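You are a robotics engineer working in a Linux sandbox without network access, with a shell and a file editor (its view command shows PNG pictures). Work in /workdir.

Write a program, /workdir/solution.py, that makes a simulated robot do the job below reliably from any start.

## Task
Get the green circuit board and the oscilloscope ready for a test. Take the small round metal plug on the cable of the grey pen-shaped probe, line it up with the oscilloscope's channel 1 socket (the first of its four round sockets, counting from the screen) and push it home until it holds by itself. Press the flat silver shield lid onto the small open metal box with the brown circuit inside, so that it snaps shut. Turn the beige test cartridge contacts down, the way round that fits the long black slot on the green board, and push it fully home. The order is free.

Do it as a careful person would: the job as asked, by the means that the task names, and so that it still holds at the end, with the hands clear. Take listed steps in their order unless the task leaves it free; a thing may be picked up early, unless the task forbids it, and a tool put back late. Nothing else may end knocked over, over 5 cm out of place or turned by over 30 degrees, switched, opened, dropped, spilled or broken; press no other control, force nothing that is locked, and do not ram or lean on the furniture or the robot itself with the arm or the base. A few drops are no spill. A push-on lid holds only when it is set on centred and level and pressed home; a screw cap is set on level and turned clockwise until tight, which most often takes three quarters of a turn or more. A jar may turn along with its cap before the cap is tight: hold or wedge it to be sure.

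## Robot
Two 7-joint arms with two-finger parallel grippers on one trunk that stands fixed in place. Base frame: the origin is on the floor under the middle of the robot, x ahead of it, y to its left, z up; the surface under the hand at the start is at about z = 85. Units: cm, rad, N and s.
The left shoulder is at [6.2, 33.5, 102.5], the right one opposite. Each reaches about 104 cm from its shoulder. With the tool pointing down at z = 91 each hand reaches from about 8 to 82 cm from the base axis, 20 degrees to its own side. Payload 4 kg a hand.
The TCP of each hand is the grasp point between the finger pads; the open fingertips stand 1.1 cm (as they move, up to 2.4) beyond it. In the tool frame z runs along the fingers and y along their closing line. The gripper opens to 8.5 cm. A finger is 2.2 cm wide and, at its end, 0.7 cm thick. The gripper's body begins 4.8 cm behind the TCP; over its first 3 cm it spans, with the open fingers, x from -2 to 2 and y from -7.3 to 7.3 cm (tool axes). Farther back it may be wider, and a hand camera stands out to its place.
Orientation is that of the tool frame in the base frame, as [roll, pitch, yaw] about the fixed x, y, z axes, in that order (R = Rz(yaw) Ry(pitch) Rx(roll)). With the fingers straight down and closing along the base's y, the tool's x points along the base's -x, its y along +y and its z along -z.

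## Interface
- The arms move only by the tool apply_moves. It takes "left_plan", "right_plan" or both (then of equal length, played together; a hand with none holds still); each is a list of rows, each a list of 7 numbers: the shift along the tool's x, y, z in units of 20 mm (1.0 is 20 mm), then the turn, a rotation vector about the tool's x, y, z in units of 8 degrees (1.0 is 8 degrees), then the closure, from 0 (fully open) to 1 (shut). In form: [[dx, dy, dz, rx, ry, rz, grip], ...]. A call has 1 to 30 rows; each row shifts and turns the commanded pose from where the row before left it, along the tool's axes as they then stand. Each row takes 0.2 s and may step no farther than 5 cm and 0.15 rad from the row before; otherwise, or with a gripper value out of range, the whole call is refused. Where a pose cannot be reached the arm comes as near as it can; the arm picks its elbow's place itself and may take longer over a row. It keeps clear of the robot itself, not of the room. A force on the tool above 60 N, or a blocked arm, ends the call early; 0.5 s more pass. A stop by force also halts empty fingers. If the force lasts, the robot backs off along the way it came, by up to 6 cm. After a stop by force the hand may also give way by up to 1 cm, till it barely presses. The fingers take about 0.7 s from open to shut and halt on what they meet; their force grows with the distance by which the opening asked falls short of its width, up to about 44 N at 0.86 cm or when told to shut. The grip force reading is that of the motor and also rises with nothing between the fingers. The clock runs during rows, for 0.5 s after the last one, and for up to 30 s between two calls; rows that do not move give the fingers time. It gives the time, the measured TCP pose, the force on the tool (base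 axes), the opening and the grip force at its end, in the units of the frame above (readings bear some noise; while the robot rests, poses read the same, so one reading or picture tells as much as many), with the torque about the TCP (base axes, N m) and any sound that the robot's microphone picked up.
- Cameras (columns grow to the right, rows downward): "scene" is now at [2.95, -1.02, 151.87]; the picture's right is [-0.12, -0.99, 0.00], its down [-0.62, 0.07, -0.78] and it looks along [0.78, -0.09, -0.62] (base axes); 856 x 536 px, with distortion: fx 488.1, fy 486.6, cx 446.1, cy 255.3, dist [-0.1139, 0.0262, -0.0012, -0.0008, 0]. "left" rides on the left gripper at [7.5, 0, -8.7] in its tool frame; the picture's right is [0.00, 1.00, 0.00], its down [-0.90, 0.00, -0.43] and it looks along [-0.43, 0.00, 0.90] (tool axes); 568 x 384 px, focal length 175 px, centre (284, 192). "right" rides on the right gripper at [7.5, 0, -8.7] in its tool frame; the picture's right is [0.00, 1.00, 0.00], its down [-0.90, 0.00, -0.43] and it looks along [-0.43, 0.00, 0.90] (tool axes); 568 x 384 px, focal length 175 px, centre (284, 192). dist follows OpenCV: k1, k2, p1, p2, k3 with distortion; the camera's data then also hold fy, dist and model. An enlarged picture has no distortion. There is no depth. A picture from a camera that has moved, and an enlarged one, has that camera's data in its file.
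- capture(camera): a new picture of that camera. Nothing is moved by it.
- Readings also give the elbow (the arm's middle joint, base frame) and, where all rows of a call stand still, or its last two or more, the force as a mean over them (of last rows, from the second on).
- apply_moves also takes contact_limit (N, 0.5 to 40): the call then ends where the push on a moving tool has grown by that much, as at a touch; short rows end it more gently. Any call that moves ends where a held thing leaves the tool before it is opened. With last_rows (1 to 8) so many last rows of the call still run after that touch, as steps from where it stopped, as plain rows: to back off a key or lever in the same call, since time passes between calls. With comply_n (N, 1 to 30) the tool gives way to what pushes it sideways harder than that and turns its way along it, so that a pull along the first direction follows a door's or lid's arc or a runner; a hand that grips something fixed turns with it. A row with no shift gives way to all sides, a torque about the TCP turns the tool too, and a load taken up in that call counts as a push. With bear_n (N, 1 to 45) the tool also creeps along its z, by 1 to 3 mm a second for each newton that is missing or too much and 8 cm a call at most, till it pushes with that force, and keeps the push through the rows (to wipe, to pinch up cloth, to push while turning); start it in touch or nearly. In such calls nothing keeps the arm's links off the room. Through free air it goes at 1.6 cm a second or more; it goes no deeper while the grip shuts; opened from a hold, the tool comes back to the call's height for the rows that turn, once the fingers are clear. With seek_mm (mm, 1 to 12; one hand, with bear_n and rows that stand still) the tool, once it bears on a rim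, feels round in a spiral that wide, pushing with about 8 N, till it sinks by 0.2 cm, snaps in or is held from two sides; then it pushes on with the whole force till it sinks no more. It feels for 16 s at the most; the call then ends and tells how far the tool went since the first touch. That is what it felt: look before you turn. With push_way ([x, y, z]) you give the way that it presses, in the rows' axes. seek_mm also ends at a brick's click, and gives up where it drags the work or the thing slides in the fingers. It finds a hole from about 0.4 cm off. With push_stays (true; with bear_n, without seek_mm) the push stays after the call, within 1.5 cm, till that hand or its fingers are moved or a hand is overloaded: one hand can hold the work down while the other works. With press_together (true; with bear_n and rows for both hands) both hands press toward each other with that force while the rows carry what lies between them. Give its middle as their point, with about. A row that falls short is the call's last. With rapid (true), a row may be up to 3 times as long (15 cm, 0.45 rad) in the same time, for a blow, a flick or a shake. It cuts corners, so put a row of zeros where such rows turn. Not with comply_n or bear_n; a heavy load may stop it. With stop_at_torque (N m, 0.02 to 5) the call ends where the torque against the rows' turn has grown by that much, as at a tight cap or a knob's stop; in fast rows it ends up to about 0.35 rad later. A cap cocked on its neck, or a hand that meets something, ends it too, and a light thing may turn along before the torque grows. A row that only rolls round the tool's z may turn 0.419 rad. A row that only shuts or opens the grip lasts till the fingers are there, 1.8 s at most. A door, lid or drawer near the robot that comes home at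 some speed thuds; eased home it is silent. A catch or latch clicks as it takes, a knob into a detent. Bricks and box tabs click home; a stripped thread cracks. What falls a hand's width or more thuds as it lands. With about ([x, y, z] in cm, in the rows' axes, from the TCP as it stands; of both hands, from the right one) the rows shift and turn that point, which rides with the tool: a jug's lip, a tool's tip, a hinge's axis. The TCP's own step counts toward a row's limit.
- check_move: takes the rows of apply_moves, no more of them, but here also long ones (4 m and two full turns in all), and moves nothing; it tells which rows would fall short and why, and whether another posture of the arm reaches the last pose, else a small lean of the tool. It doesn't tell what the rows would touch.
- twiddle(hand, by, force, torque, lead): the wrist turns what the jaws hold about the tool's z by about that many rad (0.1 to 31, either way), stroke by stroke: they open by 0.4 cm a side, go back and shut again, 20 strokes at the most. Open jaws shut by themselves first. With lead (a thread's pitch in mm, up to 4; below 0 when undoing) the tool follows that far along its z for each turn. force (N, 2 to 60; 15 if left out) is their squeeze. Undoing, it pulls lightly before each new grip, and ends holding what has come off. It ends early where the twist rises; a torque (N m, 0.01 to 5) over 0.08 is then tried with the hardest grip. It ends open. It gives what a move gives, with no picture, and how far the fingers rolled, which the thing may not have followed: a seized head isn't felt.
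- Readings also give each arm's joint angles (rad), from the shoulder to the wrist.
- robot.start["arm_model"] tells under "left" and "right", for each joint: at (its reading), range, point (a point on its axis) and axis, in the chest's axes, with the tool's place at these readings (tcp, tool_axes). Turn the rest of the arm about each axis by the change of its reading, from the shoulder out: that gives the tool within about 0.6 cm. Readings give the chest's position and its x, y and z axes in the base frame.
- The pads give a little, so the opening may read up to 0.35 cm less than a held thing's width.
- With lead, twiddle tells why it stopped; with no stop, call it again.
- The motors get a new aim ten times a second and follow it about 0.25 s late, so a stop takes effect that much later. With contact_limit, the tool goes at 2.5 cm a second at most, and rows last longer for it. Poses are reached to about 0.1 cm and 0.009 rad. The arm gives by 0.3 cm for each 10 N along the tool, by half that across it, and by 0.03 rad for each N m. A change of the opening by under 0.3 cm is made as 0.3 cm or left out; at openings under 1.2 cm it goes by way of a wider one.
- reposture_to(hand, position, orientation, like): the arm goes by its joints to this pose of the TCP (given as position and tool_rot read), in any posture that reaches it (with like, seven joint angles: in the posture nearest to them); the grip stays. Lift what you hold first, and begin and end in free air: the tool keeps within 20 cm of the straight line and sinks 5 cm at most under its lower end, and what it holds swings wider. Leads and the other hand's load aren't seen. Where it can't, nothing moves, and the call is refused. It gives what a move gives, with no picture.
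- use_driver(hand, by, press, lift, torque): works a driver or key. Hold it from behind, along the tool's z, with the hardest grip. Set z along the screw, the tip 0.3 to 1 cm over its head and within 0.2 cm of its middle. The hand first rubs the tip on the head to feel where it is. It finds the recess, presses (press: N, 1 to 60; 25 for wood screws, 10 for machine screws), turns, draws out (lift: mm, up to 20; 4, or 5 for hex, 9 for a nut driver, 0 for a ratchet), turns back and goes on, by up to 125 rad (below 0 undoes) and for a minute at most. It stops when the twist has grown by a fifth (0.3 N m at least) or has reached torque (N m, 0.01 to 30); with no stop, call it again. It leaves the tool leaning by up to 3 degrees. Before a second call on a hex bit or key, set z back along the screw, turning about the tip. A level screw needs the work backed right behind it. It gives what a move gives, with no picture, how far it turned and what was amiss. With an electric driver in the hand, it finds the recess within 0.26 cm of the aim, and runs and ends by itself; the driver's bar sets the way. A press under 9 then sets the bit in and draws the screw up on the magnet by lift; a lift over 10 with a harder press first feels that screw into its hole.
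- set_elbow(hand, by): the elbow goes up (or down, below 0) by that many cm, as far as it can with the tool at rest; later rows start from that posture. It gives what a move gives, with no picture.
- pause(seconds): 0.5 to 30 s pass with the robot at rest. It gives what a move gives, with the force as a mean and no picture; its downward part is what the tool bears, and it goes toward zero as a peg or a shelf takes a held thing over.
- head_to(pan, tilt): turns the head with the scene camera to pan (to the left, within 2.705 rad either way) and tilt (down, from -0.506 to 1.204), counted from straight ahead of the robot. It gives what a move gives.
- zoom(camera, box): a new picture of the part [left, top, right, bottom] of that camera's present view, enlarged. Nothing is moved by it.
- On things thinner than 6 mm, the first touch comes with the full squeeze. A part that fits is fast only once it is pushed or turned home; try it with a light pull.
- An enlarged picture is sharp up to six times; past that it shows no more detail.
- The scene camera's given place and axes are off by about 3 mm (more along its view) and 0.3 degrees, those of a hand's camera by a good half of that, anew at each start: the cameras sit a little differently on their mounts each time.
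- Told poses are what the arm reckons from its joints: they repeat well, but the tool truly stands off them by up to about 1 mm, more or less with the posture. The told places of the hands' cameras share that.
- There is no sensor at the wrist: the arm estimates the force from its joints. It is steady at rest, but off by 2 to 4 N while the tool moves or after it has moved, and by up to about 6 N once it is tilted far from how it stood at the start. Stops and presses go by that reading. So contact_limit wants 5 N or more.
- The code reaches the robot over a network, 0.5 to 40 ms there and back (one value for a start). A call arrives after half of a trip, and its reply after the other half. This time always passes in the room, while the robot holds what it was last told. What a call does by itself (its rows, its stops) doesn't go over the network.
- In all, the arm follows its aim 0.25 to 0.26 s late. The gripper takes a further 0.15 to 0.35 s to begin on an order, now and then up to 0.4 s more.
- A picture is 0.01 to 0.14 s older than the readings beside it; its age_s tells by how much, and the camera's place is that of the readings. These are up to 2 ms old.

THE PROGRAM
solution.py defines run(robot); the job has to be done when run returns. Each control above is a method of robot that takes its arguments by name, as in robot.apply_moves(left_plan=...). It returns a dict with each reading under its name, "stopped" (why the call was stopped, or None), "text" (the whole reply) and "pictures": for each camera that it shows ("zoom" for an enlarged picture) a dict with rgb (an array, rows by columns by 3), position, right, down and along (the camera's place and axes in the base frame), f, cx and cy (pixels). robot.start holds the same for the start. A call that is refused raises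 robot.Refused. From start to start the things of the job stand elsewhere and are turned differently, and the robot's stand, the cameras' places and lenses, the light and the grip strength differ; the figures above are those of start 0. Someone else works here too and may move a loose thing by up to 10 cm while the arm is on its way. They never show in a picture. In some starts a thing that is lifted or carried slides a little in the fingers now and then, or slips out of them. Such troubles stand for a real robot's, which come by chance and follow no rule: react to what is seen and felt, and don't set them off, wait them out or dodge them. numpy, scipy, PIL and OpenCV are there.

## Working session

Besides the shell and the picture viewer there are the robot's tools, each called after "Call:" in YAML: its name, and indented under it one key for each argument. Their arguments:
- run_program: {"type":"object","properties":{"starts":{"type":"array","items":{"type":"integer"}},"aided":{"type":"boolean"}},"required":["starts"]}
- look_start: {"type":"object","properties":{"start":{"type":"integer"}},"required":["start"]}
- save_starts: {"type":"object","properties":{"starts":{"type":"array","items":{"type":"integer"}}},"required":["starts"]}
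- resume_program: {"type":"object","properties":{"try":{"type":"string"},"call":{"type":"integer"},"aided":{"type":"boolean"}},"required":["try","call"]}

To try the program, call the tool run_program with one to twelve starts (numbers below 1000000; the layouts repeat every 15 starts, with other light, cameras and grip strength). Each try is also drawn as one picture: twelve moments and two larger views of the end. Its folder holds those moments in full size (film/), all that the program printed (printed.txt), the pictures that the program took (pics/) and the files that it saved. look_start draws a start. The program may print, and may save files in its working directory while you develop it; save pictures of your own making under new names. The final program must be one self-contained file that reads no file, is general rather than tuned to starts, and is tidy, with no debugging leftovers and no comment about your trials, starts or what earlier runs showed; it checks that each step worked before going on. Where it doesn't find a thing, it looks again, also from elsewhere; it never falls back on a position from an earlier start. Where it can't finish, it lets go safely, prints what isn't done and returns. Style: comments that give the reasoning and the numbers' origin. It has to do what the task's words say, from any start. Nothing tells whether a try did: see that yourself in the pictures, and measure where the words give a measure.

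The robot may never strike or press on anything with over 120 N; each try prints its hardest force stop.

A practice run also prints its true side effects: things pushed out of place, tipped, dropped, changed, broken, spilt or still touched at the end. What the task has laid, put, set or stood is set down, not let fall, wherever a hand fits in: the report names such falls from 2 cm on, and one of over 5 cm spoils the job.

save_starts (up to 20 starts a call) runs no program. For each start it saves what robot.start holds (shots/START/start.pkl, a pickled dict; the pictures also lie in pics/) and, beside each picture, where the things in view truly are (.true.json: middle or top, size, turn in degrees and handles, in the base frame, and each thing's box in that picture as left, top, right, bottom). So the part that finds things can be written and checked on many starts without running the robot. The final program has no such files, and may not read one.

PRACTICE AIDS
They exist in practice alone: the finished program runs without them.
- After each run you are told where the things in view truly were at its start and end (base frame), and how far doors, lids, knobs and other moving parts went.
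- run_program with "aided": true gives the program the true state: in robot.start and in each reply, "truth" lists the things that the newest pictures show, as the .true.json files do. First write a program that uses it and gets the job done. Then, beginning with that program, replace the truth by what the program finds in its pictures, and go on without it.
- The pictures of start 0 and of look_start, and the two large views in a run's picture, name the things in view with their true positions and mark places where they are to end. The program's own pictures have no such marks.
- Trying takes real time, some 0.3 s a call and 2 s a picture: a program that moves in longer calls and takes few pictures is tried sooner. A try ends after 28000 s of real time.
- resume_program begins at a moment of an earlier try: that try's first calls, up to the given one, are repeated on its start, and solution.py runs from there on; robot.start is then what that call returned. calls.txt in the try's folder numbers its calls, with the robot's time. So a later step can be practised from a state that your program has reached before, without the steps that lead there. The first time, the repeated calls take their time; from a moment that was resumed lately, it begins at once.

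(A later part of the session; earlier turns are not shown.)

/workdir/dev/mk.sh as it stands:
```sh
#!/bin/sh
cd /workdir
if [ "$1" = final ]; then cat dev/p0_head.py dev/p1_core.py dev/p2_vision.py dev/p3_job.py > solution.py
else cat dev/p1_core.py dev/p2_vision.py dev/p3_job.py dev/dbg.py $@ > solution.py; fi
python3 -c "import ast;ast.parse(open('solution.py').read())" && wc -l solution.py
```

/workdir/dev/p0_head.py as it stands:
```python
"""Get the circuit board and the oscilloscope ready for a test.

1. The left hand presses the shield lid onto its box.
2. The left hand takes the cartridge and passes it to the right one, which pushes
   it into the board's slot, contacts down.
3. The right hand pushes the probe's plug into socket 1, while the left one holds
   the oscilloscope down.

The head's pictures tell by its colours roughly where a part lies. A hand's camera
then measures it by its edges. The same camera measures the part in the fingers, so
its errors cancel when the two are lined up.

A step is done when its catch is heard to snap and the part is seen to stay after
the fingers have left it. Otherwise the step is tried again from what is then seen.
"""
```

Call:
run_program:
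  starts: [2002,2017,2019,2020,2029,2027,2044,2038,2033,2042,2037,2040]

```text
start 2002: the program ran to its end; ended at 382 s after 244 calls; force stops 0; side effects: none; picture: runs/050_start2002/film.png
truly, at the start (base frame, cm): probe plug middle [71.3, -54.0, 85.7], turned -90.0 degrees; oscilloscope middle [96.7, 7.8, 94.3], turned -90.0 degrees; modulator box middle [51.4, 37.1, 86.4], turned -51.0 degrees; circuit board middle [66.7, 5.6, 86.3], turned -90.0 degrees; scrap tin middle [48.5, -14.0, 87.0], turned -90.0 degrees
truly, at the end (base frame, cm): probe plug middle [88.9, 5.8, 88.3], turned -90.0 degrees; oscilloscope middle [96.8, 7.8, 94.3], turned -89.0 degrees; modulator box middle [51.4, 37.2, 86.4], turned -51.0 degrees; circuit board middle [66.8, 5.6, 86.3], turned -90.0 degrees; frequency button middle [91.1, 21.9, 98.4], slid to -0.0 (shut 0.0, open 0.2); peak volts button middle [91.1, 21.9, 96.4], slid to -0.0 (shut 0.0, open 0.2); test cartridge middle [60.2, 4.8, 89.9], turned -90.0 degrees; auto button middle [91.4, -2.4, 99.2], slid to -0.0 (shut 0.0, open 0.2); volts knob middle [90.8, 1.0, 94.0], turned to 0.0 degrees (shut 0.0, open 270.0); run stop button middle [91.5, -5.8, 99.2], slid to -0.0 (shut 0.0, open 0.2); timebase knob middle [90.9, -2.8, 94.0], turned to 0.0 degrees (shut 0.0, open 270.0); board power switch middle [56.7, 13.3, 87.3], slid to 0.0 (shut 0.0, open 0.5); wire middle [72.0, 19.6, 85.4]; wire middle [71.4, 19.7, 85.4]; wire middle [71.6, 20.0, 85.4]; spent carbon filter middle [95.3, 34.2, 102.4], turned -90.0 degrees
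truly, parts that move: reset button slides from 0 (shut) to 2 (open) mm: -0 at the start, -0 to -0 on the way, -0 at the end; board power switch slides from 0 (shut) to 5 (open) mm: 0 at the start, 0 to 0 on the way, 0 at the end; channel switch slides from 0 (shut) to 4 (open) mm: 0 at the start, 0 to 0 on the way, 0 at the end; output button slides from 0 (shut) to 2 (open) mm: -0 at the start, -0 to -0 on the way, -0 at the end; voltage dial turns from 0 (shut) to 270 (open) degrees: 0 at the start, 0 to 0 on the way, 0 at the end; power supply switch turns from 0 (shut) to 24 (open) degrees: -0 at the start, -0 to -0 on the way, -0 at the end; volts knob turns from 0 (shut) to 270 (open) degrees: 0 at the start, 0 to 0 on the way, 0 at the end; timebase knob turns from 0 (shut) to 270 (open) degrees: 0 at the start, 0 to 0 on the way, 0 at the end
 53.9 #39 Trouble: stopped in row 12 (left hand): the held thing left the tool; the commanded pose is now the measured one.
231.9 #164 Trouble: as the plug lies in the fingers, the arm is too short to push it home.
381.7 #244 All three steps are done.

start 2017: the program ran to its end; ended at 340 s after 220 calls; force stops 0; side effects: none; picture: runs/050_start2017/film.png
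truly, at the start (base frame, cm): probe plug middle [71.3, -54.0, 85.7], turned -90.0 degrees; oscilloscope middle [96.6, 7.8, 94.3], turned -90.0 degrees; modulator box middle [51.4, 37.1, 86.4], turned -51.0 degrees; circuit board middle [66.7, 5.6, 86.3], turned -90.0 degrees; scrap tin middle [48.5, -14.0, 87.0], turned -90.0 degrees; board power switch middle [56.6, 13.3, 87.3], slid to 0.0 (shut 0.0, open 0.5)
truly, at the end (base frame, cm): probe plug middle [88.8, 5.9, 88.3], turned -90.0 degrees; oscilloscope middle [96.8, 7.8, 94.3], turned -89.0 degrees; modulator box middle [51.4, 37.1, 86.4], turned -51.0 degrees; circuit board middle [66.7, 5.7, 86.3], turned -90.0 degrees; frequency button middle [91.1, 22.0, 98.4], slid to -0.0 (shut 0.0, open 0.2); peak volts button middle [91.1, 22.0, 96.4], slid to -0.0 (shut 0.0, open 0.2); test cartridge middle [60.2, 4.9, 89.9], turned -90.0 degrees; auto button middle [91.3, -2.3, 99.2], slid to -0.0 (shut 0.0, open 0.2); volts knob middle [90.7, 1.1, 94.0], turned to 0.0 degrees (shut 0.0, open 270.0); run stop button middle [91.3, -5.7, 99.2], slid to -0.0 (shut 0.0, open 0.2); timebase knob middle [90.7, -2.7, 94.0], turned to 0.0 degrees (shut 0.0, open 270.0); oscilloscope power button middle [91.1, 20.6, 88.0], slid to -0.0 (shut 0.0, open 0.2); board power switch middle [56.7, 13.4, 87.3], slid to 0.0 (shut 0.0, open 0.5); wire middle [72.0, 19.6, 85.4]; wire middle [71.4, 19.8, 85.4]; reset button middle [56.5, -1.7, 86.7], slid to -0.0 (shut 0.0, open 0.2)
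truly, parts that move: board power switch slides from 0 (shut) to 5 (open) mm: 0 at the start, 0 to 0 on the way, 0 at the end; reset button slides from 0 (shut) to 2 (open) mm: -0 at the start, -0 to -0 on the way, -0 at the end; channel switch slides from 0 (shut) to 4 (open) mm: 0 at the start, 0 to 0 on the way, 0 at the end; output button slides from 0 (shut) to 2 (open) mm: -0 at the start, -0 to -0 on the way, -0 at the end; oscilloscope power button slides from 0 (shut) to 2 (open) mm: -0 at the start, -0 to -0 on the way, -0 at the end; voltage dial turns from 0 (shut) to 270 (open) degrees: 0 at the start, 0 to 0 on the way, 0 at the end; extractor switch turns from 0 (shut) to 24 (open) degrees: -0 at the start, -0 to -0 on the way, -0 at the end; power supply switch turns from 0 (shut) to 24 (open) degrees: -0 at the start, -0 to -0 on the way, -0 at the end
198.3 #140 Trouble: as the plug lies in the fingers, the arm is too short to push it home.
339.9 #220 All three steps are done.

start 2019: the program ran to its end; ended at 345 s after 219 calls; force stops 0; side effects: none; picture: runs/050_start2019/film.png
truly, at the start (base frame, cm): probe plug middle [71.3, -54.0, 85.7], turned -90.0 degrees; oscilloscope middle [96.7, 7.8, 94.3], turned -90.0 degrees; modulator box middle [65.1, 37.3, 86.4], turned -142.0 degrees; circuit board middle [66.7, 5.6, 86.3], turned -90.0 degrees; scrap tin middle [48.5, -14.0, 87.0], turned -90.0 degrees
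truly, at the end (base frame, cm): probe plug middle [88.8, 5.9, 88.3], turned -90.0 degrees; oscilloscope middle [96.8, 7.8, 94.3], turned -89.0 degrees; modulator box middle [65.1, 37.3, 86.4], turned -142.0 degrees; circuit board middle [66.7, 5.6, 86.3], turned -90.0 degrees; frequency button middle [91.1, 22.0, 98.4], slid to -0.0 (shut 0.0, open 0.2); peak volts button middle [91.1, 22.0, 96.4], slid to -0.0 (shut 0.0, open 0.2); test cartridge middle [60.2, 4.8, 89.9], turned -90.0 degrees; trace up button middle [91.1, 22.0, 94.4], slid to -0.0 (shut 0.0, open 0.2); auto button middle [91.4, -2.3, 99.2], slid to -0.0 (shut 0.0, open 0.2); volts knob middle [90.8, 1.1, 94.0], turned to 0.0 degrees (shut 0.0, open 270.0); run stop button middle [91.4, -5.7, 99.2], slid to -0.0 (shut 0.0, open 0.2); timebase knob middle [90.8, -2.7, 94.0], turned to 0.0 degrees (shut 0.0, open 270.0); board power switch middle [56.7, 13.3, 87.3], slid to 0.0 (shut 0.0, open 0.5); wire middle [72.0, 19.5, 85.4]; wire middle [71.4, 19.7, 85.4]; wire middle [71.6, 20.0, 85.4]
truly, parts that move: reset button slides from 0 (shut) to 2 (open) mm: -0 at the start, -0 to -0 on the way, -0 at the end; board power switch slides from 0 (shut) to 5 (open) mm: 0 at the start, 0 to 0 on the way, 0 at the end; channel switch slides from 0 (shut) to 4 (open) mm: 0 at the start, 0 to 0 on the way, 0 at the end; output button slides from 0 (shut) to 2 (open) mm: -0 at the start, -0 to -0 on the way, -0 at the end; voltage dial turns from 0 (shut) to 270 (open) degrees: 0 at the start, 0 to 0 on the way, 0 at the end; power supply switch turns from 0 (shut) to 24 (open) degrees: -0 at the start, -0 to -0 on the way, -0 at the end; timebase knob turns from 0 (shut) to 270 (open) degrees: 0 at the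 start, 0 to 0 on the way, 0 at the end; volts knob turns from 0 (shut) to 270 (open) degrees: 0 at the start, 0 to 0 on the way, 0 at the end
206.7 #139 Trouble: as the plug lies in the fingers, the arm is too short to push it home.
345.1 #219 All three steps are done.

start 2020: the program ran to its end; ended at 382 s after 244 calls; force stops 0; side effects: none; picture: runs/050_start2020/film.png
truly, at the start (base frame, cm): probe plug middle [71.3, -49.0, 85.7], turned -90.0 degrees; oscilloscope middle [96.6, 12.8, 94.3], turned -90.0 degrees; modulator box middle [63.7, 36.0, 86.4], turned 104.0 degrees; circuit board middle [66.7, 10.6, 86.3], turned -90.0 degrees; scrap tin middle [48.5, -9.0, 87.0], turned -90.0 degrees; reset button middle [56.5, 3.3, 86.7], slid to -0.0 (shut 0.0, open 0.2); board power switch middle [56.6, 18.3, 87.3], slid to 0.0 (shut 0.0, open 0.5)
truly, at the end (base frame, cm): probe plug middle [89.0, 10.8, 88.4], turned -89.0 degrees; oscilloscope middle [97.0, 12.9, 94.3], turned -89.0 degrees; modulator box middle [58.6, 41.4, 86.4], turned 105.0 degrees; circuit board middle [66.7, 10.7, 86.3], turned -90.0 degrees; frequency button middle [91.1, 27.0, 98.4], slid to -0.0 (shut 0.0, open 0.2); peak volts button middle [91.1, 27.0, 96.4], slid to -0.0 (shut 0.0, open 0.2); test cartridge middle [60.2, 9.9, 89.9], turned -90.0 degrees; trace up button middle [91.1, 27.0, 94.4], slid to -0.0 (shut 0.0, open 0.2); auto button middle [91.7, 2.7, 99.2], slid to -0.0 (shut 0.0, open 0.2); volts knob middle [91.1, 6.1, 94.0], turned to 0.0 degrees (shut 0.0, open 270.0); run stop button middle [91.8, -0.7, 99.2], slid to -0.0 (shut 0.0, open 0.2); timebase knob middle [91.2, 2.3, 94.0], turned to 0.0 degrees (shut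 0.0, open 270.0); board power switch middle [56.7, 18.4, 87.3], slid to 0.0 (shut 0.0, open 0.5); reset button middle [56.6, 3.3, 86.7], slid to -0.0 (shut 0.0, open 0.2); wire middle [72.0, 24.6, 85.4]; wire middle [71.4, 24.8, 85.4]
truly, parts that move: reset button slides from 0 (shut) to 2 (open) mm: -0 at the start, -0 to -0 on the way, -0 at the end; board power switch slides from 0 (shut) to 5 (open) mm: 0 at the start, 0 to 0 on the way, 0 at the end; channel switch slides from 0 (shut) to 4 (open) mm: 0 at the start, 0 to 0 on the way, 0 at the end; output button slides from 0 (shut) to 2 (open) mm: -0 at the start, -0 to -0 on the way, -0 at the end; oscilloscope power button slides from 0 (shut) to 2 (open) mm: -0 at the start, -0 to -0 on the way, -0 at the end; voltage dial turns from 0 (shut) to 270 (open) degrees: 0 at the start, 0 to 0 on the way, 0 at the end; extractor switch turns from 0 (shut) to 24 (open) degrees: -0 at the start, -0 to -0 on the way, -0 at the end; auto button slides from 0 (shut) to 2 (open) mm: -0 at the start, -0 to -0 on the way, -0 at the end
208.5 #151 Trouble: as the plug lies in the fingers, the arm is too short to push it home.
382.4 #244 All three steps are done.

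start 2029: the program ran to its end; ended at 365 s after 223 calls; force stops 0; side effects: none; picture: runs/050_start2029/film.png
truly, at the start (base frame, cm): probe plug middle [71.3, -54.0, 85.7], turned -90.0 degrees; oscilloscope middle [96.7, 7.8, 94.3], turned -90.0 degrees; modulator box middle [47.4, 6.1, 86.4], turned 178.0 degrees; circuit board middle [75.7, 7.9, 86.3], turned 6.0 degrees; scrap tin middle [48.5, -14.0, 87.0], turned -90.0 degrees; power connector middle [54.7, 14.6, 86.2], turned -161.0 degrees
truly, at the end (base frame, cm): probe plug middle [88.8, 5.8, 88.3], turned -90.0 degrees; oscilloscope middle [96.8, 7.8, 94.3], turned -89.0 degrees; modulator box middle [47.4, 6.1, 86.4], turned 178.0 degrees; circuit board middle [75.5, 5.2, 86.3], turned 5.0 degrees; frequency button middle [91.1, 22.0, 98.4], slid to -0.0 (shut 0.0, open 0.2); peak volts button middle [91.1, 22.0, 96.4], slid to -0.0 (shut 0.0, open 0.2); test cartridge middle [76.9, -1.5, 89.9], turned 5.0 degrees; trace up button middle [91.1, 22.0, 94.4], slid to -0.0 (shut 0.0, open 0.2); auto button middle [91.4, -2.3, 99.2], slid to -0.0 (shut 0.0, open 0.2); volts knob middle [90.8, 1.1, 94.0], turned to -0.0 degrees (shut 0.0, open 270.0); board power switch middle [68.7, -5.6, 87.3], slid to 0.0 (shut 0.0, open 0.5); wire middle [61.4, 10.0, 85.4]; run stop button middle [91.4, -5.7, 99.2], slid to -0.0 (shut 0.0, open 0.2); wire middle [61.5, 10.6, 85.4]; wire middle [61.2, 10.2, 85.4]; wire middle [60.4, 9.9, 85.4]
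truly, parts that move: channel switch slides from 0 (shut) to 4 (open) mm: -0 at the start, -0 to -0 on the way, 0 at the end; board power switch slides from 0 (shut) to 5 (open) mm: 0 at the start, 0 to 0 on the way, 0 at the end; output button slides from 0 (shut) to 2 (open) mm: -0 at the start, -0 to -0 on the way, -0 at the end; extractor switch turns from 0 (shut) to 24 (open) degrees: -0 at the start, -0 to -0 on the way, -0 at the end; oscilloscope power button slides from 0 (shut) to 2 (open) mm: -0 at the start, -0 to -0 on the way, -0 at the end; voltage dial turns from 0 (shut) to 270 (open) degrees: 0 at the start, 0 to 0 on the way, 0 at the end; volts knob turns from 0 (shut) to 270 (open) degrees: 0 at the start, 0 to 0 on the way, -0 at the end; timebase knob turns from 0 (shut) to 270 (open) degrees: 0 at the start, 0 to 0 on the way, -0 at the end
218.1 #143 Trouble: as the plug lies in the fingers, the arm is too short to push it home.
364.6 #223 All three steps are done.

start 2027: the program ran to its end; ended at 346 s after 219 calls; force stops 0; side effects: none; picture: runs/050_start2027/film.png
truly, at the start (base frame, cm): probe plug middle [71.3, -59.0, 85.7], turned -90.0 degrees; oscilloscope middle [96.7, 2.8, 94.3], turned -90.0 degrees; modulator box middle [63.5, 29.4, 86.4], turned -178.0 degrees; circuit board middle [66.7, 0.6, 86.3], turned -90.0 degrees; scrap tin middle [48.5, -19.0, 87.0], turned -90.0 degrees; reset button middle [56.5, -6.7, 86.7], slid to -0.0 (shut 0.0, open 0.2); board power switch middle [56.6, 8.3, 87.3], slid to 0.0 (shut 0.0, open 0.5)
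truly, at the end (base frame, cm): probe plug middle [88.7, 0.9, 88.3], turned -91.0 degrees; oscilloscope middle [96.8, 2.9, 94.3], turned -89.0 degrees; modulator box middle [63.6, 29.4, 86.4], turned -178.0 degrees; circuit board middle [66.7, 0.6, 86.3], turned -90.0 degrees; frequency button middle [91.1, 17.0, 98.4], slid to -0.0 (shut 0.0, open 0.2); peak volts button middle [91.1, 17.0, 96.4], slid to -0.0 (shut 0.0, open 0.2); test cartridge middle [60.2, -0.2, 89.9], turned -90.0 degrees; trace up button middle [91.1, 17.0, 94.4], slid to -0.0 (shut 0.0, open 0.2); auto button middle [91.4, -7.3, 99.2], slid to -0.0 (shut 0.0, open 0.2); volts knob middle [90.7, -3.9, 94.0], turned to 0.0 degrees (shut 0.0, open 270.0); trace down button middle [91.1, 17.0, 92.4], slid to -0.0 (shut 0.0, open 0.2); run stop button middle [91.4, -10.7, 99.2], slid to -0.0 (shut 0.0, open 0.2); timebase knob middle [90.8, -7.7, 94.0], turned to 0.0 degrees (shut 0.0, open 270.0); oscilloscope power button middle [91.1, 15.6, 88.0], slid to -0.0 (shut 0.0, open 0.2); board power switch middle [56.6, 8.3, 87.3], slid to 0.0 (shut 0.0, open 0.5); wire middle [72.0, 14.5, 85.4]
truly, parts that move: reset button slides from 0 (shut) to 2 (open) mm: -0 at the start, -0 to -0 on the way, -0 at the end; board power switch slides from 0 (shut) to 5 (open) mm: 0 at the start, 0 to 0 on the way, 0 at the end; channel switch slides from 0 (shut) to 4 (open) mm: 0 at the start, 0 to 0 on the way, 0 at the end; output button slides from 0 (shut) to 2 (open) mm: -0 at the start, -0 to -0 on the way, -0 at the end; oscilloscope power button slides from 0 (shut) to 2 (open) mm: -0 at the start, -0 to -0 on the way, -0 at the end; voltage dial turns from 0 (shut) to 270 (open) degrees: 0 at the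 start, 0 to 0 on the way, 0 at the end; extractor switch turns from 0 (shut) to 24 (open) degrees: -0 at the start, -0 to -0 on the way, -0 at the end; volts knob turns from 0 (shut) to 270 (open) degrees: 0 at the start, 0 to 0 on the way, 0 at the end
211.7 #139 Trouble: as the plug lies in the fingers, the arm is too short to push it home.
346.1 #219 All three steps are done.

start 2044: the program ran to its end; ended at 259 s after 164 calls; force stops 0; side effects: none; picture: runs/050_start2044/film.png
truly, at the start (base frame, cm): probe plug middle [71.3, -54.0, 85.7], turned -90.0 degrees; oscilloscope middle [96.7, 7.8, 94.3], turned -90.0 degrees; modulator box middle [47.4, 6.1, 86.4], turned 178.0 degrees; circuit board middle [75.7, 7.9, 86.3], turned 6.0 degrees; scrap tin middle [48.5, -14.0, 87.0], turned -90.0 degrees; power connector middle [54.7, 14.6, 86.2], turned -161.0 degrees; pulled capacitor middle [56.0, 19.9, 85.5], turned -56.0 degrees
truly, at the end (base frame, cm): probe plug middle [89.3, 5.7, 88.3], turned -89.0 degrees; oscilloscope middle [97.2, 7.9, 94.3], turned -88.0 degrees; modulator box middle [47.4, 6.1, 86.4], turned 177.0 degrees; circuit board middle [76.0, 5.5, 86.3], turned 6.0 degrees; frequency button middle [91.0, 21.9, 98.4], slid to -0.0 (shut 0.0, open 0.2); peak volts button middle [91.0, 21.9, 96.4], slid to -0.0 (shut 0.0, open 0.2); test cartridge middle [77.4, -1.2, 89.9], turned 6.0 degrees; trace up button middle [91.0, 21.9, 94.4], slid to -0.0 (shut 0.0, open 0.2); auto button middle [92.0, -2.4, 99.2], slid to -0.0 (shut 0.0, open 0.2); trace down button middle [91.0, 21.9, 92.4], slid to -0.0 (shut 0.0, open 0.2); volts knob middle [91.3, 1.0, 94.0], turned to -0.0 degrees (shut 0.0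, open 270.0); board power switch middle [69.3, -5.3, 87.3], slid to -0.0 (shut 0.0, open 0.5); run stop button middle [92.2, -5.8, 99.2], slid to -0.0 (shut 0.0, open 0.2); timebase knob middle [91.5, -2.8, 94.0], turned to -0.0 degrees (shut 0.0, open 270.0); wire middle [61.8, 10.1, 85.5]; wire middle [61.8, 10.7, 85.4]
truly, parts that move: channel switch slides from 0 (shut) to 4 (open) mm: -0 at the start, -0 to -0 on the way, 0 at the end; output button slides from 0 (shut) to 2 (open) mm: -0 at the start, -0 to -0 on the way, -0 at the end; extractor switch turns from 0 (shut) to 24 (open) degrees: -0 at the start, -0 to -0 on the way, -0 at the end; oscilloscope power button slides from 0 (shut) to 2 (open) mm: -0 at the start, -0 to -0 on the way, -0 at the end; voltage dial turns from 0 (shut) to 270 (open) degrees: 0 at the start, 0 to 0 on the way, 0 at the end; volts knob turns from 0 (shut) to 270 (open) degrees: 0 at the start, 0 to 0 on the way, -0 at the end; timebase knob turns from 0 (shut) to 270 (open) degrees: 0 at the start, 0 to 0 on the way, -0 at the end; trigger level knob turns from 0 (shut) to 270 (open) degrees: 135 at the start, 135 to 135 on the way, 135 at the end
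258.9 #164 All three steps are done.

start 2038: the program ran to its end; ended at 259 s after 180 calls; force stops 0; side effects: none; picture: runs/050_start2038/film.png
truly, at the start (base frame, cm): probe plug middle [71.3, -54.0, 85.7], turned -90.0 degrees; oscilloscope middle [96.6, 7.8, 94.3], turned -90.0 degrees; modulator box middle [59.2, 32.5, 86.4], turned -175.0 degrees; circuit board middle [71.4, 6.0, 86.3], turned 2.0 degrees; scrap tin middle [48.5, -14.0, 87.0], turned -90.0 degrees; power connector middle [51.0, 14.4, 86.2], turned -166.0 degrees; wire middle [56.2, 10.2, 85.4]
truly, at the end (base frame, cm): probe plug middle [88.8, 5.9, 88.3], turned -90.0 degrees; oscilloscope middle [96.8, 7.9, 94.3], turned -89.0 degrees; modulator box middle [59.3, 32.5, 86.4], turned -175.0 degrees; circuit board middle [71.5, 6.0, 86.3], turned 2.0 degrees; frequency button middle [91.1, 22.0, 98.4], slid to -0.0 (shut 0.0, open 0.2); test cartridge middle [72.5, -0.5, 89.9], turned 1.0 degrees; peak volts button middle [91.1, 22.0, 96.4], slid to -0.0 (shut 0.0, open 0.2); trace up button middle [91.1, 22.0, 94.4], slid to -0.0 (shut 0.0, open 0.2); auto button middle [91.4, -2.3, 99.2], slid to -0.0 (shut 0.0, open 0.2); volts knob middle [90.7, 1.1, 94.0], turned to 0.0 degrees (shut 0.0, open 270.0); trace down button middle [91.1, 22.0, 92.4], slid to -0.0 (shut 0.0, open 0.2); run stop button middle [91.4, -5.7, 99.2], slid to -0.0 (shut 0.0, open 0.2); timebase knob middle [90.8, -2.7, 94.0], turned to -0.0 degrees (shut 0.0, open 270.0); wire middle [57.2, 10.3, 85.4]; wire middle [57.4, 10.9, 85.4]; wire middle [57.0, 10.5, 85.4]
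truly, parts that move: board power switch slides from 0 (shut) to 5 (open) mm: 0 at the start, 0 to 0 on the way, 0 at the end; channel switch slides from 0 (shut) to 4 (open) mm: 0 at the start, 0 to 0 on the way, 0 at the end; output button slides from 0 (shut) to 2 (open) mm: -0 at the start, -0 to -0 on the way, -0 at the end; extractor switch turns from 0 (shut) to 24 (open) degrees: -0 at the start, -0 to -0 on the way, -0 at the end; voltage dial turns from 0 (shut) to 270 (open) degrees: 0 at the start, 0 to 0 on the way, 0 at the end; power supply switch turns from 0 (shut) to 24 (open) degrees: -0 at the start, -0 to -0 on the way, -0 at the end; volts knob turns from 0 (shut) to 270 (open) degrees: 0 at the start, 0 to 0 on the way, 0 at the end; timebase knob turns from 0 (shut) to 270 (open) degrees: 0 at the start, 0 to 0 on the way, -0 at the end
 52.6 #39 Trouble: stopped in row 5 (left hand): the held thing left the tool; the commanded pose is now the measured one.
258.7 #180 All three steps are done.

start 2033: the program ran to its end; ended at 251 s after 181 calls; force stops 0; side effects: none; picture: runs/050_start2033/film.png
truly, at the start (base frame, cm): probe plug middle [71.3, -64.0, 85.7], turned -90.0 degrees; oscilloscope middle [96.6, -2.2, 94.3], turned -90.0 degrees; modulator box middle [47.7, 23.2, 86.4], turned 67.0 degrees; circuit board middle [66.7, -4.4, 86.3], turned -90.0 degrees; scrap tin middle [48.5, -24.0, 87.0], turned -90.0 degrees; board power switch middle [56.6, 3.3, 87.3], slid to 0.0 (shut 0.0, open 0.5)
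truly, at the end (base frame, cm): probe plug middle [88.8, -4.2, 88.3], turned -90.0 degrees; oscilloscope middle [96.9, -2.1, 94.3], turned -89.0 degrees; modulator box middle [47.8, 23.2, 86.4], turned 66.0 degrees; circuit board middle [66.7, -4.4, 86.3], turned -90.0 degrees; frequency button middle [91.1, 12.0, 98.4], slid to -0.0 (shut 0.0, open 0.2); peak volts button middle [91.1, 12.0, 96.4], slid to -0.0 (shut 0.0, open 0.2); test cartridge middle [60.2, -5.2, 89.9], turned -91.0 degrees; trace up button middle [91.1, 12.0, 94.4], slid to -0.0 (shut 0.0, open 0.2); auto button middle [91.5, -12.3, 99.2], slid to -0.0 (shut 0.0, open 0.2); trace down button middle [91.1, 12.0, 92.4], slid to -0.0 (shut 0.0, open 0.2); volts knob middle [90.9, -8.9, 94.0], turned to 0.0 degrees (shut 0.0, open 270.0); run stop button middle [91.6, -15.7, 99.2], slid to -0.0 (shut 0.0, open 0.2); timebase knob middle [91.0, -12.7, 94.0], turned to 0.0 degrees (shut 0.0, open 270.0); oscilloscope power button middle [91.1, 10.6, 88.0], slid to -0.0 (shut 0.0, open 0.2); board power switch middle [56.7, 3.3, 87.3], slid to 0.0 (shut 0.0, open 0.5); wire middle [72.0, 9.5, 85.4]
truly, parts that move: board power switch slides from 0 (shut) to 5 (open) mm: 0 at the start, 0 to 0 on the way, 0 at the end; channel switch slides from 0 (shut) to 4 (open) mm: 0 at the start, 0 to 0 on the way, 0 at the end; reset button slides from 0 (shut) to 2 (open) mm: -0 at the start, -0 to -0 on the way, -0 at the end; oscilloscope power button slides from 0 (shut) to 2 (open) mm: -0 at the start, -0 to -0 on the way, -0 at the end; voltage dial turns from 0 (shut) to 270 (open) degrees: 0 at the start, 0 to 0 on the way, 0 at the end; extractor switch turns from 0 (shut) to 24 (open) degrees: -0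 at the start, -0 to -0 on the way, -0 at the end; output button slides from 0 (shut) to 2 (open) mm: -0 at the start, -0 to -0 on the way, -0 at the end; auto button slides from 0 (shut) to 2 (open) mm: -0 at the start, -0 to -0 on the way, -0 at the end
 54.7 #40 Trouble: stopped in row 8 (left hand): the held thing left the tool; the commanded pose is now the measured one.
251.5 #181 All three steps are done.

start 2042: the program ran to its end; ended at 278 s after 194 calls; force stops 0; side effects: none; picture: runs/050_start2042/film.png
truly, at the start (base frame, cm): probe plug middle [71.3, -59.0, 85.7], turned -90.0 degrees; oscilloscope middle [96.7, 2.8, 94.3], turned -90.0 degrees; modulator box middle [63.5, 29.4, 86.4], turned -178.0 degrees; circuit board middle [66.7, 0.6, 86.3], turned -90.0 degrees; scrap tin middle [48.5, -19.0, 87.0], turned -90.0 degrees
truly, at the end (base frame, cm): probe plug middle [89.1, 0.8, 88.3], turned -90.0 degrees; oscilloscope middle [97.0, 2.9, 94.3], turned -89.0 degrees; modulator box middle [63.6, 29.4, 86.4], turned -178.0 degrees; circuit board middle [66.7, 0.6, 86.3], turned -90.0 degrees; frequency button middle [91.1, 17.0, 98.4], slid to -0.0 (shut 0.0, open 0.2); peak volts button middle [91.1, 17.0, 96.4], slid to -0.0 (shut 0.0, open 0.2); test cartridge middle [60.2, -0.2, 89.9], turned -90.0 degrees; trace up button middle [91.1, 17.0, 94.4], slid to -0.0 (shut 0.0, open 0.2); auto button middle [91.7, -7.3, 99.2], slid to -0.0 (shut 0.0, open 0.2); volts knob middle [91.0, -3.9, 94.0], turned to 0.0 degrees (shut 0.0, open 270.0); trace down button middle [91.1, 17.0, 92.4], slid to -0.0 (shut 0.0, open 0.2); run stop button middle [91.8, -10.7, 99.2], slid to -0.0 (shut 0.0, open 0.2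); timebase knob middle [91.1, -7.7, 94.0], turned to 0.0 degrees (shut 0.0, open 270.0); oscilloscope power button middle [91.2, 15.6, 88.0], slid to -0.0 (shut 0.0, open 0.2); wire middle [72.0, 14.5, 85.4]; board power switch middle [56.7, 8.3, 87.3], slid to 0.0 (shut 0.0, open 0.5)
truly, parts that move: reset button slides from 0 (shut) to 2 (open) mm: -0 at the start, -0 to -0 on the way, -0 at the end; board power switch slides from 0 (shut) to 5 (open) mm: 0 at the start, 0 to 0 on the way, 0 at the end; channel switch slides from 0 (shut) to 4 (open) mm: 0 at the start, 0 to 0 on the way, 0 at the end; output button slides from 0 (shut) to 2 (open) mm: -0 at the start, -0 to -0 on the way, -0 at the end; voltage dial turns from 0 (shut) to 270 (open) degrees: 0 at the start, 0 to 0 on the way, 0 at the end; extractor switch turns from 0 (shut) to 24 (open) degrees: -0 at the start, -0 to -0 on the way, -0 at the end; volts knob turns from 0 (shut) to 270 (open) degrees: 0 at the start, 0 to 0 on the way, 0 at the end; timebase knob turns from 0 (shut) to 270 (open) degrees: 0 at the start, 0 to 0 on the way, 0 at the end
 52.8 #39 Trouble: stopped in row 8 (left hand): the held thing left the tool; the commanded pose is now the measured one.
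 78.6 #56 Trouble: the left hand missed the lid.
277.9 #194 All three steps are done.

start 2037: the program ran to its end; ended at 222 s after 158 calls; force stops 0; side effects: none; picture: runs/050_start2037/film.png
truly, at the start (base frame, cm): probe plug middle [71.3, -54.0, 85.7], turned -90.0 degrees; oscilloscope middle [96.7, 7.8, 94.3], turned -90.0 degrees; modulator box middle [56.5, 33.9, 86.4], turned -31.0 degrees; circuit board middle [66.7, 5.6, 86.3], turned -90.0 degrees; scrap tin middle [48.5, -14.0, 87.0], turned -90.0 degrees
truly, at the end (base frame, cm): probe plug middle [88.8, 5.8, 88.3], turned -91.0 degrees; oscilloscope middle [97.0, 7.9, 94.3], turned -89.0 degrees; modulator box middle [56.6, 34.0, 86.4], turned -31.0 degrees; circuit board middle [66.7, 5.6, 86.3], turned -90.0 degrees; frequency button middle [91.1, 22.0, 98.4], slid to -0.0 (shut 0.0, open 0.2); peak volts button middle [91.1, 22.0, 96.4], slid to -0.0 (shut 0.0, open 0.2); test cartridge middle [60.2, 4.8, 89.9], turned -90.0 degrees; trace up button middle [91.1, 22.0, 94.4], slid to -0.0 (shut 0.0, open 0.2); auto button middle [91.6, -2.3, 99.2], slid to -0.0 (shut 0.0, open 0.2); volts knob middle [90.9, 1.1, 94.0], turned to 0.0 degrees (shut 0.0, open 270.0); run stop button middle [91.6, -5.7, 99.2], slid to -0.0 (shut 0.0, open 0.2); timebase knob middle [91.0, -2.7, 94.0], turned to 0.0 degrees (shut 0.0, open 270.0); oscilloscope power button middle [91.2, 20.6, 88.0], slid to -0.0 (shut 0.0, open 0.2); board power switch middle [56.6, 13.3, 87.3], slid to 0.0 (shut 0.0, open 0.5); wire middle [72.0, 19.5, 85.4]; wire middle [71.4, 19.7, 85.4]
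truly, parts that move: reset button slides from 0 (shut) to 2 (open) mm: -0 at the start, -0 to -0 on the way, -0 at the end; board power switch slides from 0 (shut) to 5 (open) mm: 0 at the start, 0 to 0 on the way, 0 at the end; channel switch slides from 0 (shut) to 4 (open) mm: 0 at the start, 0 to 0 on the way, 0 at the end; output button slides from 0 (shut) to 2 (open) mm: -0 at the start, -0 to -0 on the way, -0 at the end; voltage dial turns from 0 (shut) to 270 (open) degrees: 0 at the start, 0 to 0 on the way, 0 at the end; extractor switch turns from 0 (shut) to 24 (open) degrees: -0 at the start, -0 to -0 on the way, -0 at the end; volts knob turns from 0 (shut) to 270 (open) degrees: 0 at the start, 0 to 0 on the way, 0 at the end; timebase knob turns from 0 (shut) to 270 (open) degrees: 0 at the start, 0 to 0 on the way, 0 at the end
221.7 #158 All three steps are done.

start 2040: the program ran to its end; ended at 244 s after 154 calls; force stops 0; side effects: none; picture: runs/050_start2040/film.png
truly, at the start (base frame, cm): probe plug middle [71.3, -54.0, 85.7], turned -90.0 degrees; oscilloscope middle [96.7, 7.8, 94.3], turned -90.0 degrees; modulator box middle [64.5, 37.0, 86.4], turned -173.0 degrees; circuit board middle [57.8, 4.2, 86.3], turned -84.0 degrees; reset button middle [48.4, -4.1, 86.7], slid to -0.0 (shut 0.0, open 0.2); scrap tin middle [48.5, -14.0, 87.0], turned -90.0 degrees; board power switch middle [47.0, 10.9, 87.3], slid to 0.0 (shut 0.0, open 0.5)
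truly, at the end (base frame, cm): probe plug middle [88.7, 5.8, 88.4], turned -90.0 degrees; oscilloscope middle [96.8, 7.8, 94.3], turned -89.0 degrees; modulator box middle [64.4, 37.0, 86.4], turned -173.0 degrees; circuit board middle [57.8, 4.2, 86.3], turned -84.0 degrees; frequency button middle [91.1, 22.0, 98.4], slid to -0.0 (shut 0.0, open 0.2); peak volts button middle [91.1, 22.0, 96.4], slid to -0.0 (shut 0.0, open 0.2); trace up button middle [91.1, 22.0, 94.4], slid to -0.0 (shut 0.0, open 0.2); auto button middle [91.3, -2.3, 99.2], slid to -0.0 (shut 0.0, open 0.2); trace down button middle [91.1, 22.0, 92.4], slid to -0.0 (shut 0.0, open 0.2); volts knob middle [90.7, 1.0, 94.0], turned to 0.0 degrees (shut 0.0, open 270.0); run stop button middle [91.4, -5.7, 99.2], slid to -0.0 (shut 0.0, open 0.2); timebase knob middle [90.8, -2.8, 94.0], turned to 0.0 degrees (shut 0.0, open 270.0); oscilloscope power button middle [91.1, 20.6, 88.0], slid to -0.0 (shut 0.0, open 0.2); test cartridge middle [51.4, 2.8, 89.9], turned -84.0 degrees; spent carbon filter middle [95.3, 34.2, 102.4], turned -90.0 degrees; trigger level knob middle [90.8, -6.3, 94.0], turned to 135.0 degrees (shut 0.0, open 270.0)
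truly, parts that move: reset button slides from 0 (shut) to 2 (open) mm: -0 at the start, -0 to -0 on the way, -0 at the end; board power switch slides from 0 (shut) to 5 (open) mm: 0 at the start, 0 to 0 on the way, -0 at the end; channel switch slides from 0 (shut) to 4 (open) mm: -0 at the start, -0 to -0 on the way, 0 at the end; output button slides from 0 (shut) to 2 (open) mm: -0 at the start, -0 to -0 on the way, -0 at the end; voltage dial turns from 0 (shut) to 270 (open) degrees: 0 at the start, 0 to 0 on the way, 0 at the end; extractor switch turns from 0 (shut) to 24 (open) degrees: -0 at the start, -0 to -0 on the way, -0 at the end; volts knob turns from 0 (shut) to 270 (open) degrees: 0 at the start, 0 to 0 on the way, 0 at the end; timebase knob turns from 0 (shut) to 270 (open) degrees: 0 at the start, 0 to 0 on the way, 0 at the end
244.2 #154 All three steps are done.
```

```bash
cd /workdir; cp dev/final_v11.py solution.py; for r in runs/050_*; do echo $r; grep -E 'STAGED|lined up plug|LAY DOWN plug|DONE plug|out of reach|SEEK plug|board slid|click|most turned shoulder right' $r/log.txt | grep -v 'slid \[0. 0. 0.\]' | cut -c1-150; done
```

```text
runs/050_start2002
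178.1 STAGED lean 38.0
233.8 LAY DOWN plug
343.3 lined up plug call 225 [-0.29 -0.07 -0.07  0.15  0.13 -0.2 ] twist -27 strain 0.75 lean 54 q7 101
345.7 SEEK plug
371.2 DONE plug call 237 by sight moved [-0.    0.01 -0.02 -0.53 -2.78 -0.1 ] match 0.97 at [88.15  5.8  88.34]
381.7 most turned shoulder right 173 [ -32.   79. -135.  113. -119.  -88.  175.]
runs/050_start2017
143.7 STAGED lean 37.0
200.2 LAY DOWN plug
317.2 lined up plug call 201 [-0.3   0.01  0.01 -0.12 -0.27 -0.14] twist -27 strain 0.75 lean 54 q7 100
329.4 DONE plug call 213 by sight moved [-0.01  0.02  0.02 -0.73 -3.97 -0.11] match 0.94 at [88.05  5.89 88.25]
339.9 most turned shoulder right 149 [ -33.   80. -135.  114. -120.  -88.  175.]
runs/050_start2019
147.6 STAGED lean 38.0
207.8 LAY DOWN plug
321.9 lined up plug call 200 [-0.3   0.04 -0.    0.35 -0.09  0.17] twist -27 strain 0.75 lean 54 q7 100
334.3 DONE plug call 212 by sight moved [-0.02  0.01  0.03 -0.7  -4.82 -0.18] match 0.94 at [88.03  5.88 88.26]
345.1 most turned shoulder right 148 [ -34.   81. -136.  114. -119.  -88.  175.]
runs/050_start2020
152.0 STAGED lean 44.00000000000001
210.3 LAY DOWN plug
286.9 LAY DOWN plug
341.9 lined up plug call 224 [-0.3  -0.   -0.03  0.11  0.04 -0.05] twist -30 strain 0.83 lean 59 q7 94
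344.2 SEEK plug
371.3 DONE plug call 237 by sight moved [ 0.    0.01 -0.14 -0.43 -4.11  0.05] match 0.94 at [88.33 10.83 88.06]
382.4 most turned shoulder right 160 [ -34.   87. -142.  116. -118.  -90.  175.]
runs/050_start2027
144.5 STAGED lean 31.0
212.8 LAY DOWN plug
323.6 lined up plug call 200 [-0.29  0.08 -0.08 -0.05  0.12  0.11] twist -24 strain 0.64 lean 54 q7 92
335.0 DONE plug call 212 by sight moved [-0.01 -0.01 -0.01 -0.42 -3.48  0.16] match 0.85 at [87.97  0.83 88.38]
346.1 most turned shoulder right 150 [-110.   43. -127.   94. -138. -103.  140.]
runs/050_start2029
154.2 board slid [-0.18 -2.71 -0.01] [-0.2  6.8 -2. ]
157.5 STAGED lean 38.0
219.2 LAY DOWN plug
329.4 lined up plug call 203 [-0.35  0.02 -0.01 -0.05  0.04  0.25] twist -26 strain 0.73 lean 56 q7 97
331.6 SEEK plug
353.9 DONE plug call 216 by sight moved [ 0.15 -0.01 -0.34 -0.64 -4.    0.3 ] match 0.82 at [88.06  5.91 88.11]
364.6 most turned shoulder right 152 [ -33.   81. -136.  114. -119.  -88.  175.]
runs/050_start2033
229.1 lined up plug call 162 [-0.34  0.01 -0.01  0.06  0.04  0.2 ] twist -21 strain 0.54 lean 53 q7 116
241.2 DONE plug call 174 by sight moved [-0.01 -0.   -0.01 -0.35 -3.44 -0.03] match 0.79 at [88.1  -4.17 88.28]
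251.5 most turned shoulder right 144 [  60.   24.   69.  141. -144.   34.  134.]
runs/050_start2037
199.3 lined up plug call 139 [-0.37 -0.05  0.04 -0.06 -0.27 -0.37] twist -27 strain 0.77 lean 53 q7 116
211.2 DONE plug call 151 by sight moved [-0.01 -0.02 -0.02 -0.51 -4.03  0.17] match 0.76 at [88.06  5.88 88.21]
221.7 most turned shoulder right 121 [  77.   27.   64.  135. -175.   19.  147.]
runs/050_start2038
235.2 lined up plug call 161 [-0.25 -0.03 -0.03  0.12  0.12 -0.15] twist -27 strain 0.77 lean 53 q7 118
247.6 DONE plug call 173 by sight moved [ 0.01 -0.01 -0.01 -0.52 -4.29  0.  ] match 0.88 at [88.05  5.87 88.24]
258.7 most turned shoulder right 143 [  77.   26.   63.  136. -176.   19.  149.]
runs/050_start2040
205.3 lined up plug call 135 [-0.29  0.02 -0.   -0.3   0.34  0.18] twist -26 strain 0.78 lean 52 q7 118
207.7 SEEK plug
233.7 DONE plug call 147 by sight moved [ 0.02  0.   -0.03 -0.14 -2.66  0.1 ] match 0.82 at [88.04  5.82 88.26]
244.2 most turned shoulder right 117 [  84.   37.   82.  137. -137.   28.  107.]
runs/050_start2042
253.7 lined up plug call 174 [-0.29 -0.03 -0.08  0.27  0.16 -0.09] twist -24 strain 0.67 lean 51 q7 121
267.5 DONE plug call 187 by sight moved [-0.02 -0.02 -0.04 -0.52 -3.43  0.56] match 0.85 at [88.32  0.83 88.19]
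277.9 most turned shoulder right 156 [  61.   20.   53.  139. -175.   24.  158.]
runs/050_start2044
154.8 board slid [-0.19 -1.81  0.  ] [ 1.9  1.3 -3.7]
215.8 lined up plug call 143 [-0.32 -0.01  0.01 -0.06 -0.02 -0.04] twist -27 strain 0.78 lean 53 q7 114
218.2 SEEK plug
247.6 DONE plug call 157 by sight moved [-0.02 -0.02  0.02 -0.67 -4.51  0.4 ] match 0.91 at [88.49  5.67 88.19]
258.9 most turned shoulder right 125 [  84.   40.   84.  137. -134.   29.  104.]
```

```bash
cd /workdir && sh dev/mk.sh final && wc -l solution.py && awk 'length>120' solution.py | head && diff dev/final_v11.py solution.py; python3 -m py_compile solution.py && echo ok
```

```text
1454 solution.py
1454 solution.py
174a175,178
> class BadGrip(Trouble):
>     """The held part has to be laid down and taken anew."""
> 
> 
1132c1136
<         rise = 3.5 if part is LID else 5   # enough to clear the box, or the board
---
>         rise = {LID: 3.5, CARTRIDGE: 5, PLUG: 10}[part]   # clear of the box, the board, the standing cartridge
1146c1150
<     def line_up(self, hand, target, way):
---
>     def line_up(self, hand, target, way, home):
1152a1157,1158
>         if hand.stretch(shift(home * way) @ target @ inv(hand.grip)) > ARM:
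>             raise BadGrip(f"as the {hand.load.name} lies in the fingers, the arm is too short to push it home")
1162c1168
<         self.line_up(hand, mouth @ inv(tip), way)
---
>         self.line_up(hand, mouth @ inv(tip), way, home)
1305c1311
<         within 12 cm of the socket. The board goes well under the 5 cm that it may.
---
>         within 13 cm of the socket. The board goes well under the 5 cm that it may.
1310c1316
<         overlap = (7 - side * corners[corners[:, 0] > -12, 1]).max(initial=0)
---
>         overlap = (7 - side * corners[corners[:, 0] > -13, 1]).max(initial=0)
1359c1365,1366
<             # The least lean that reaches the socket keeps the hand highest over the board.
---
>             # More lean reaches farther but brings the hand nearer to the board. At 54 degrees
>             # it is still clear, and has reach to spare should the cable turn the plug in the fingers.
1361c1368
<             lean = hand.first_in_reach(range(40, 66), lambda lean: self.plug_grasp(pushed, lean))
---
>             lean = hand.first_in_reach(range(54, 66), lambda lean: self.plug_grasp(pushed, lean))
1412a1420,1421
>                 if isinstance(trouble, BadGrip):
>                     self.start_afresh()
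ok
```

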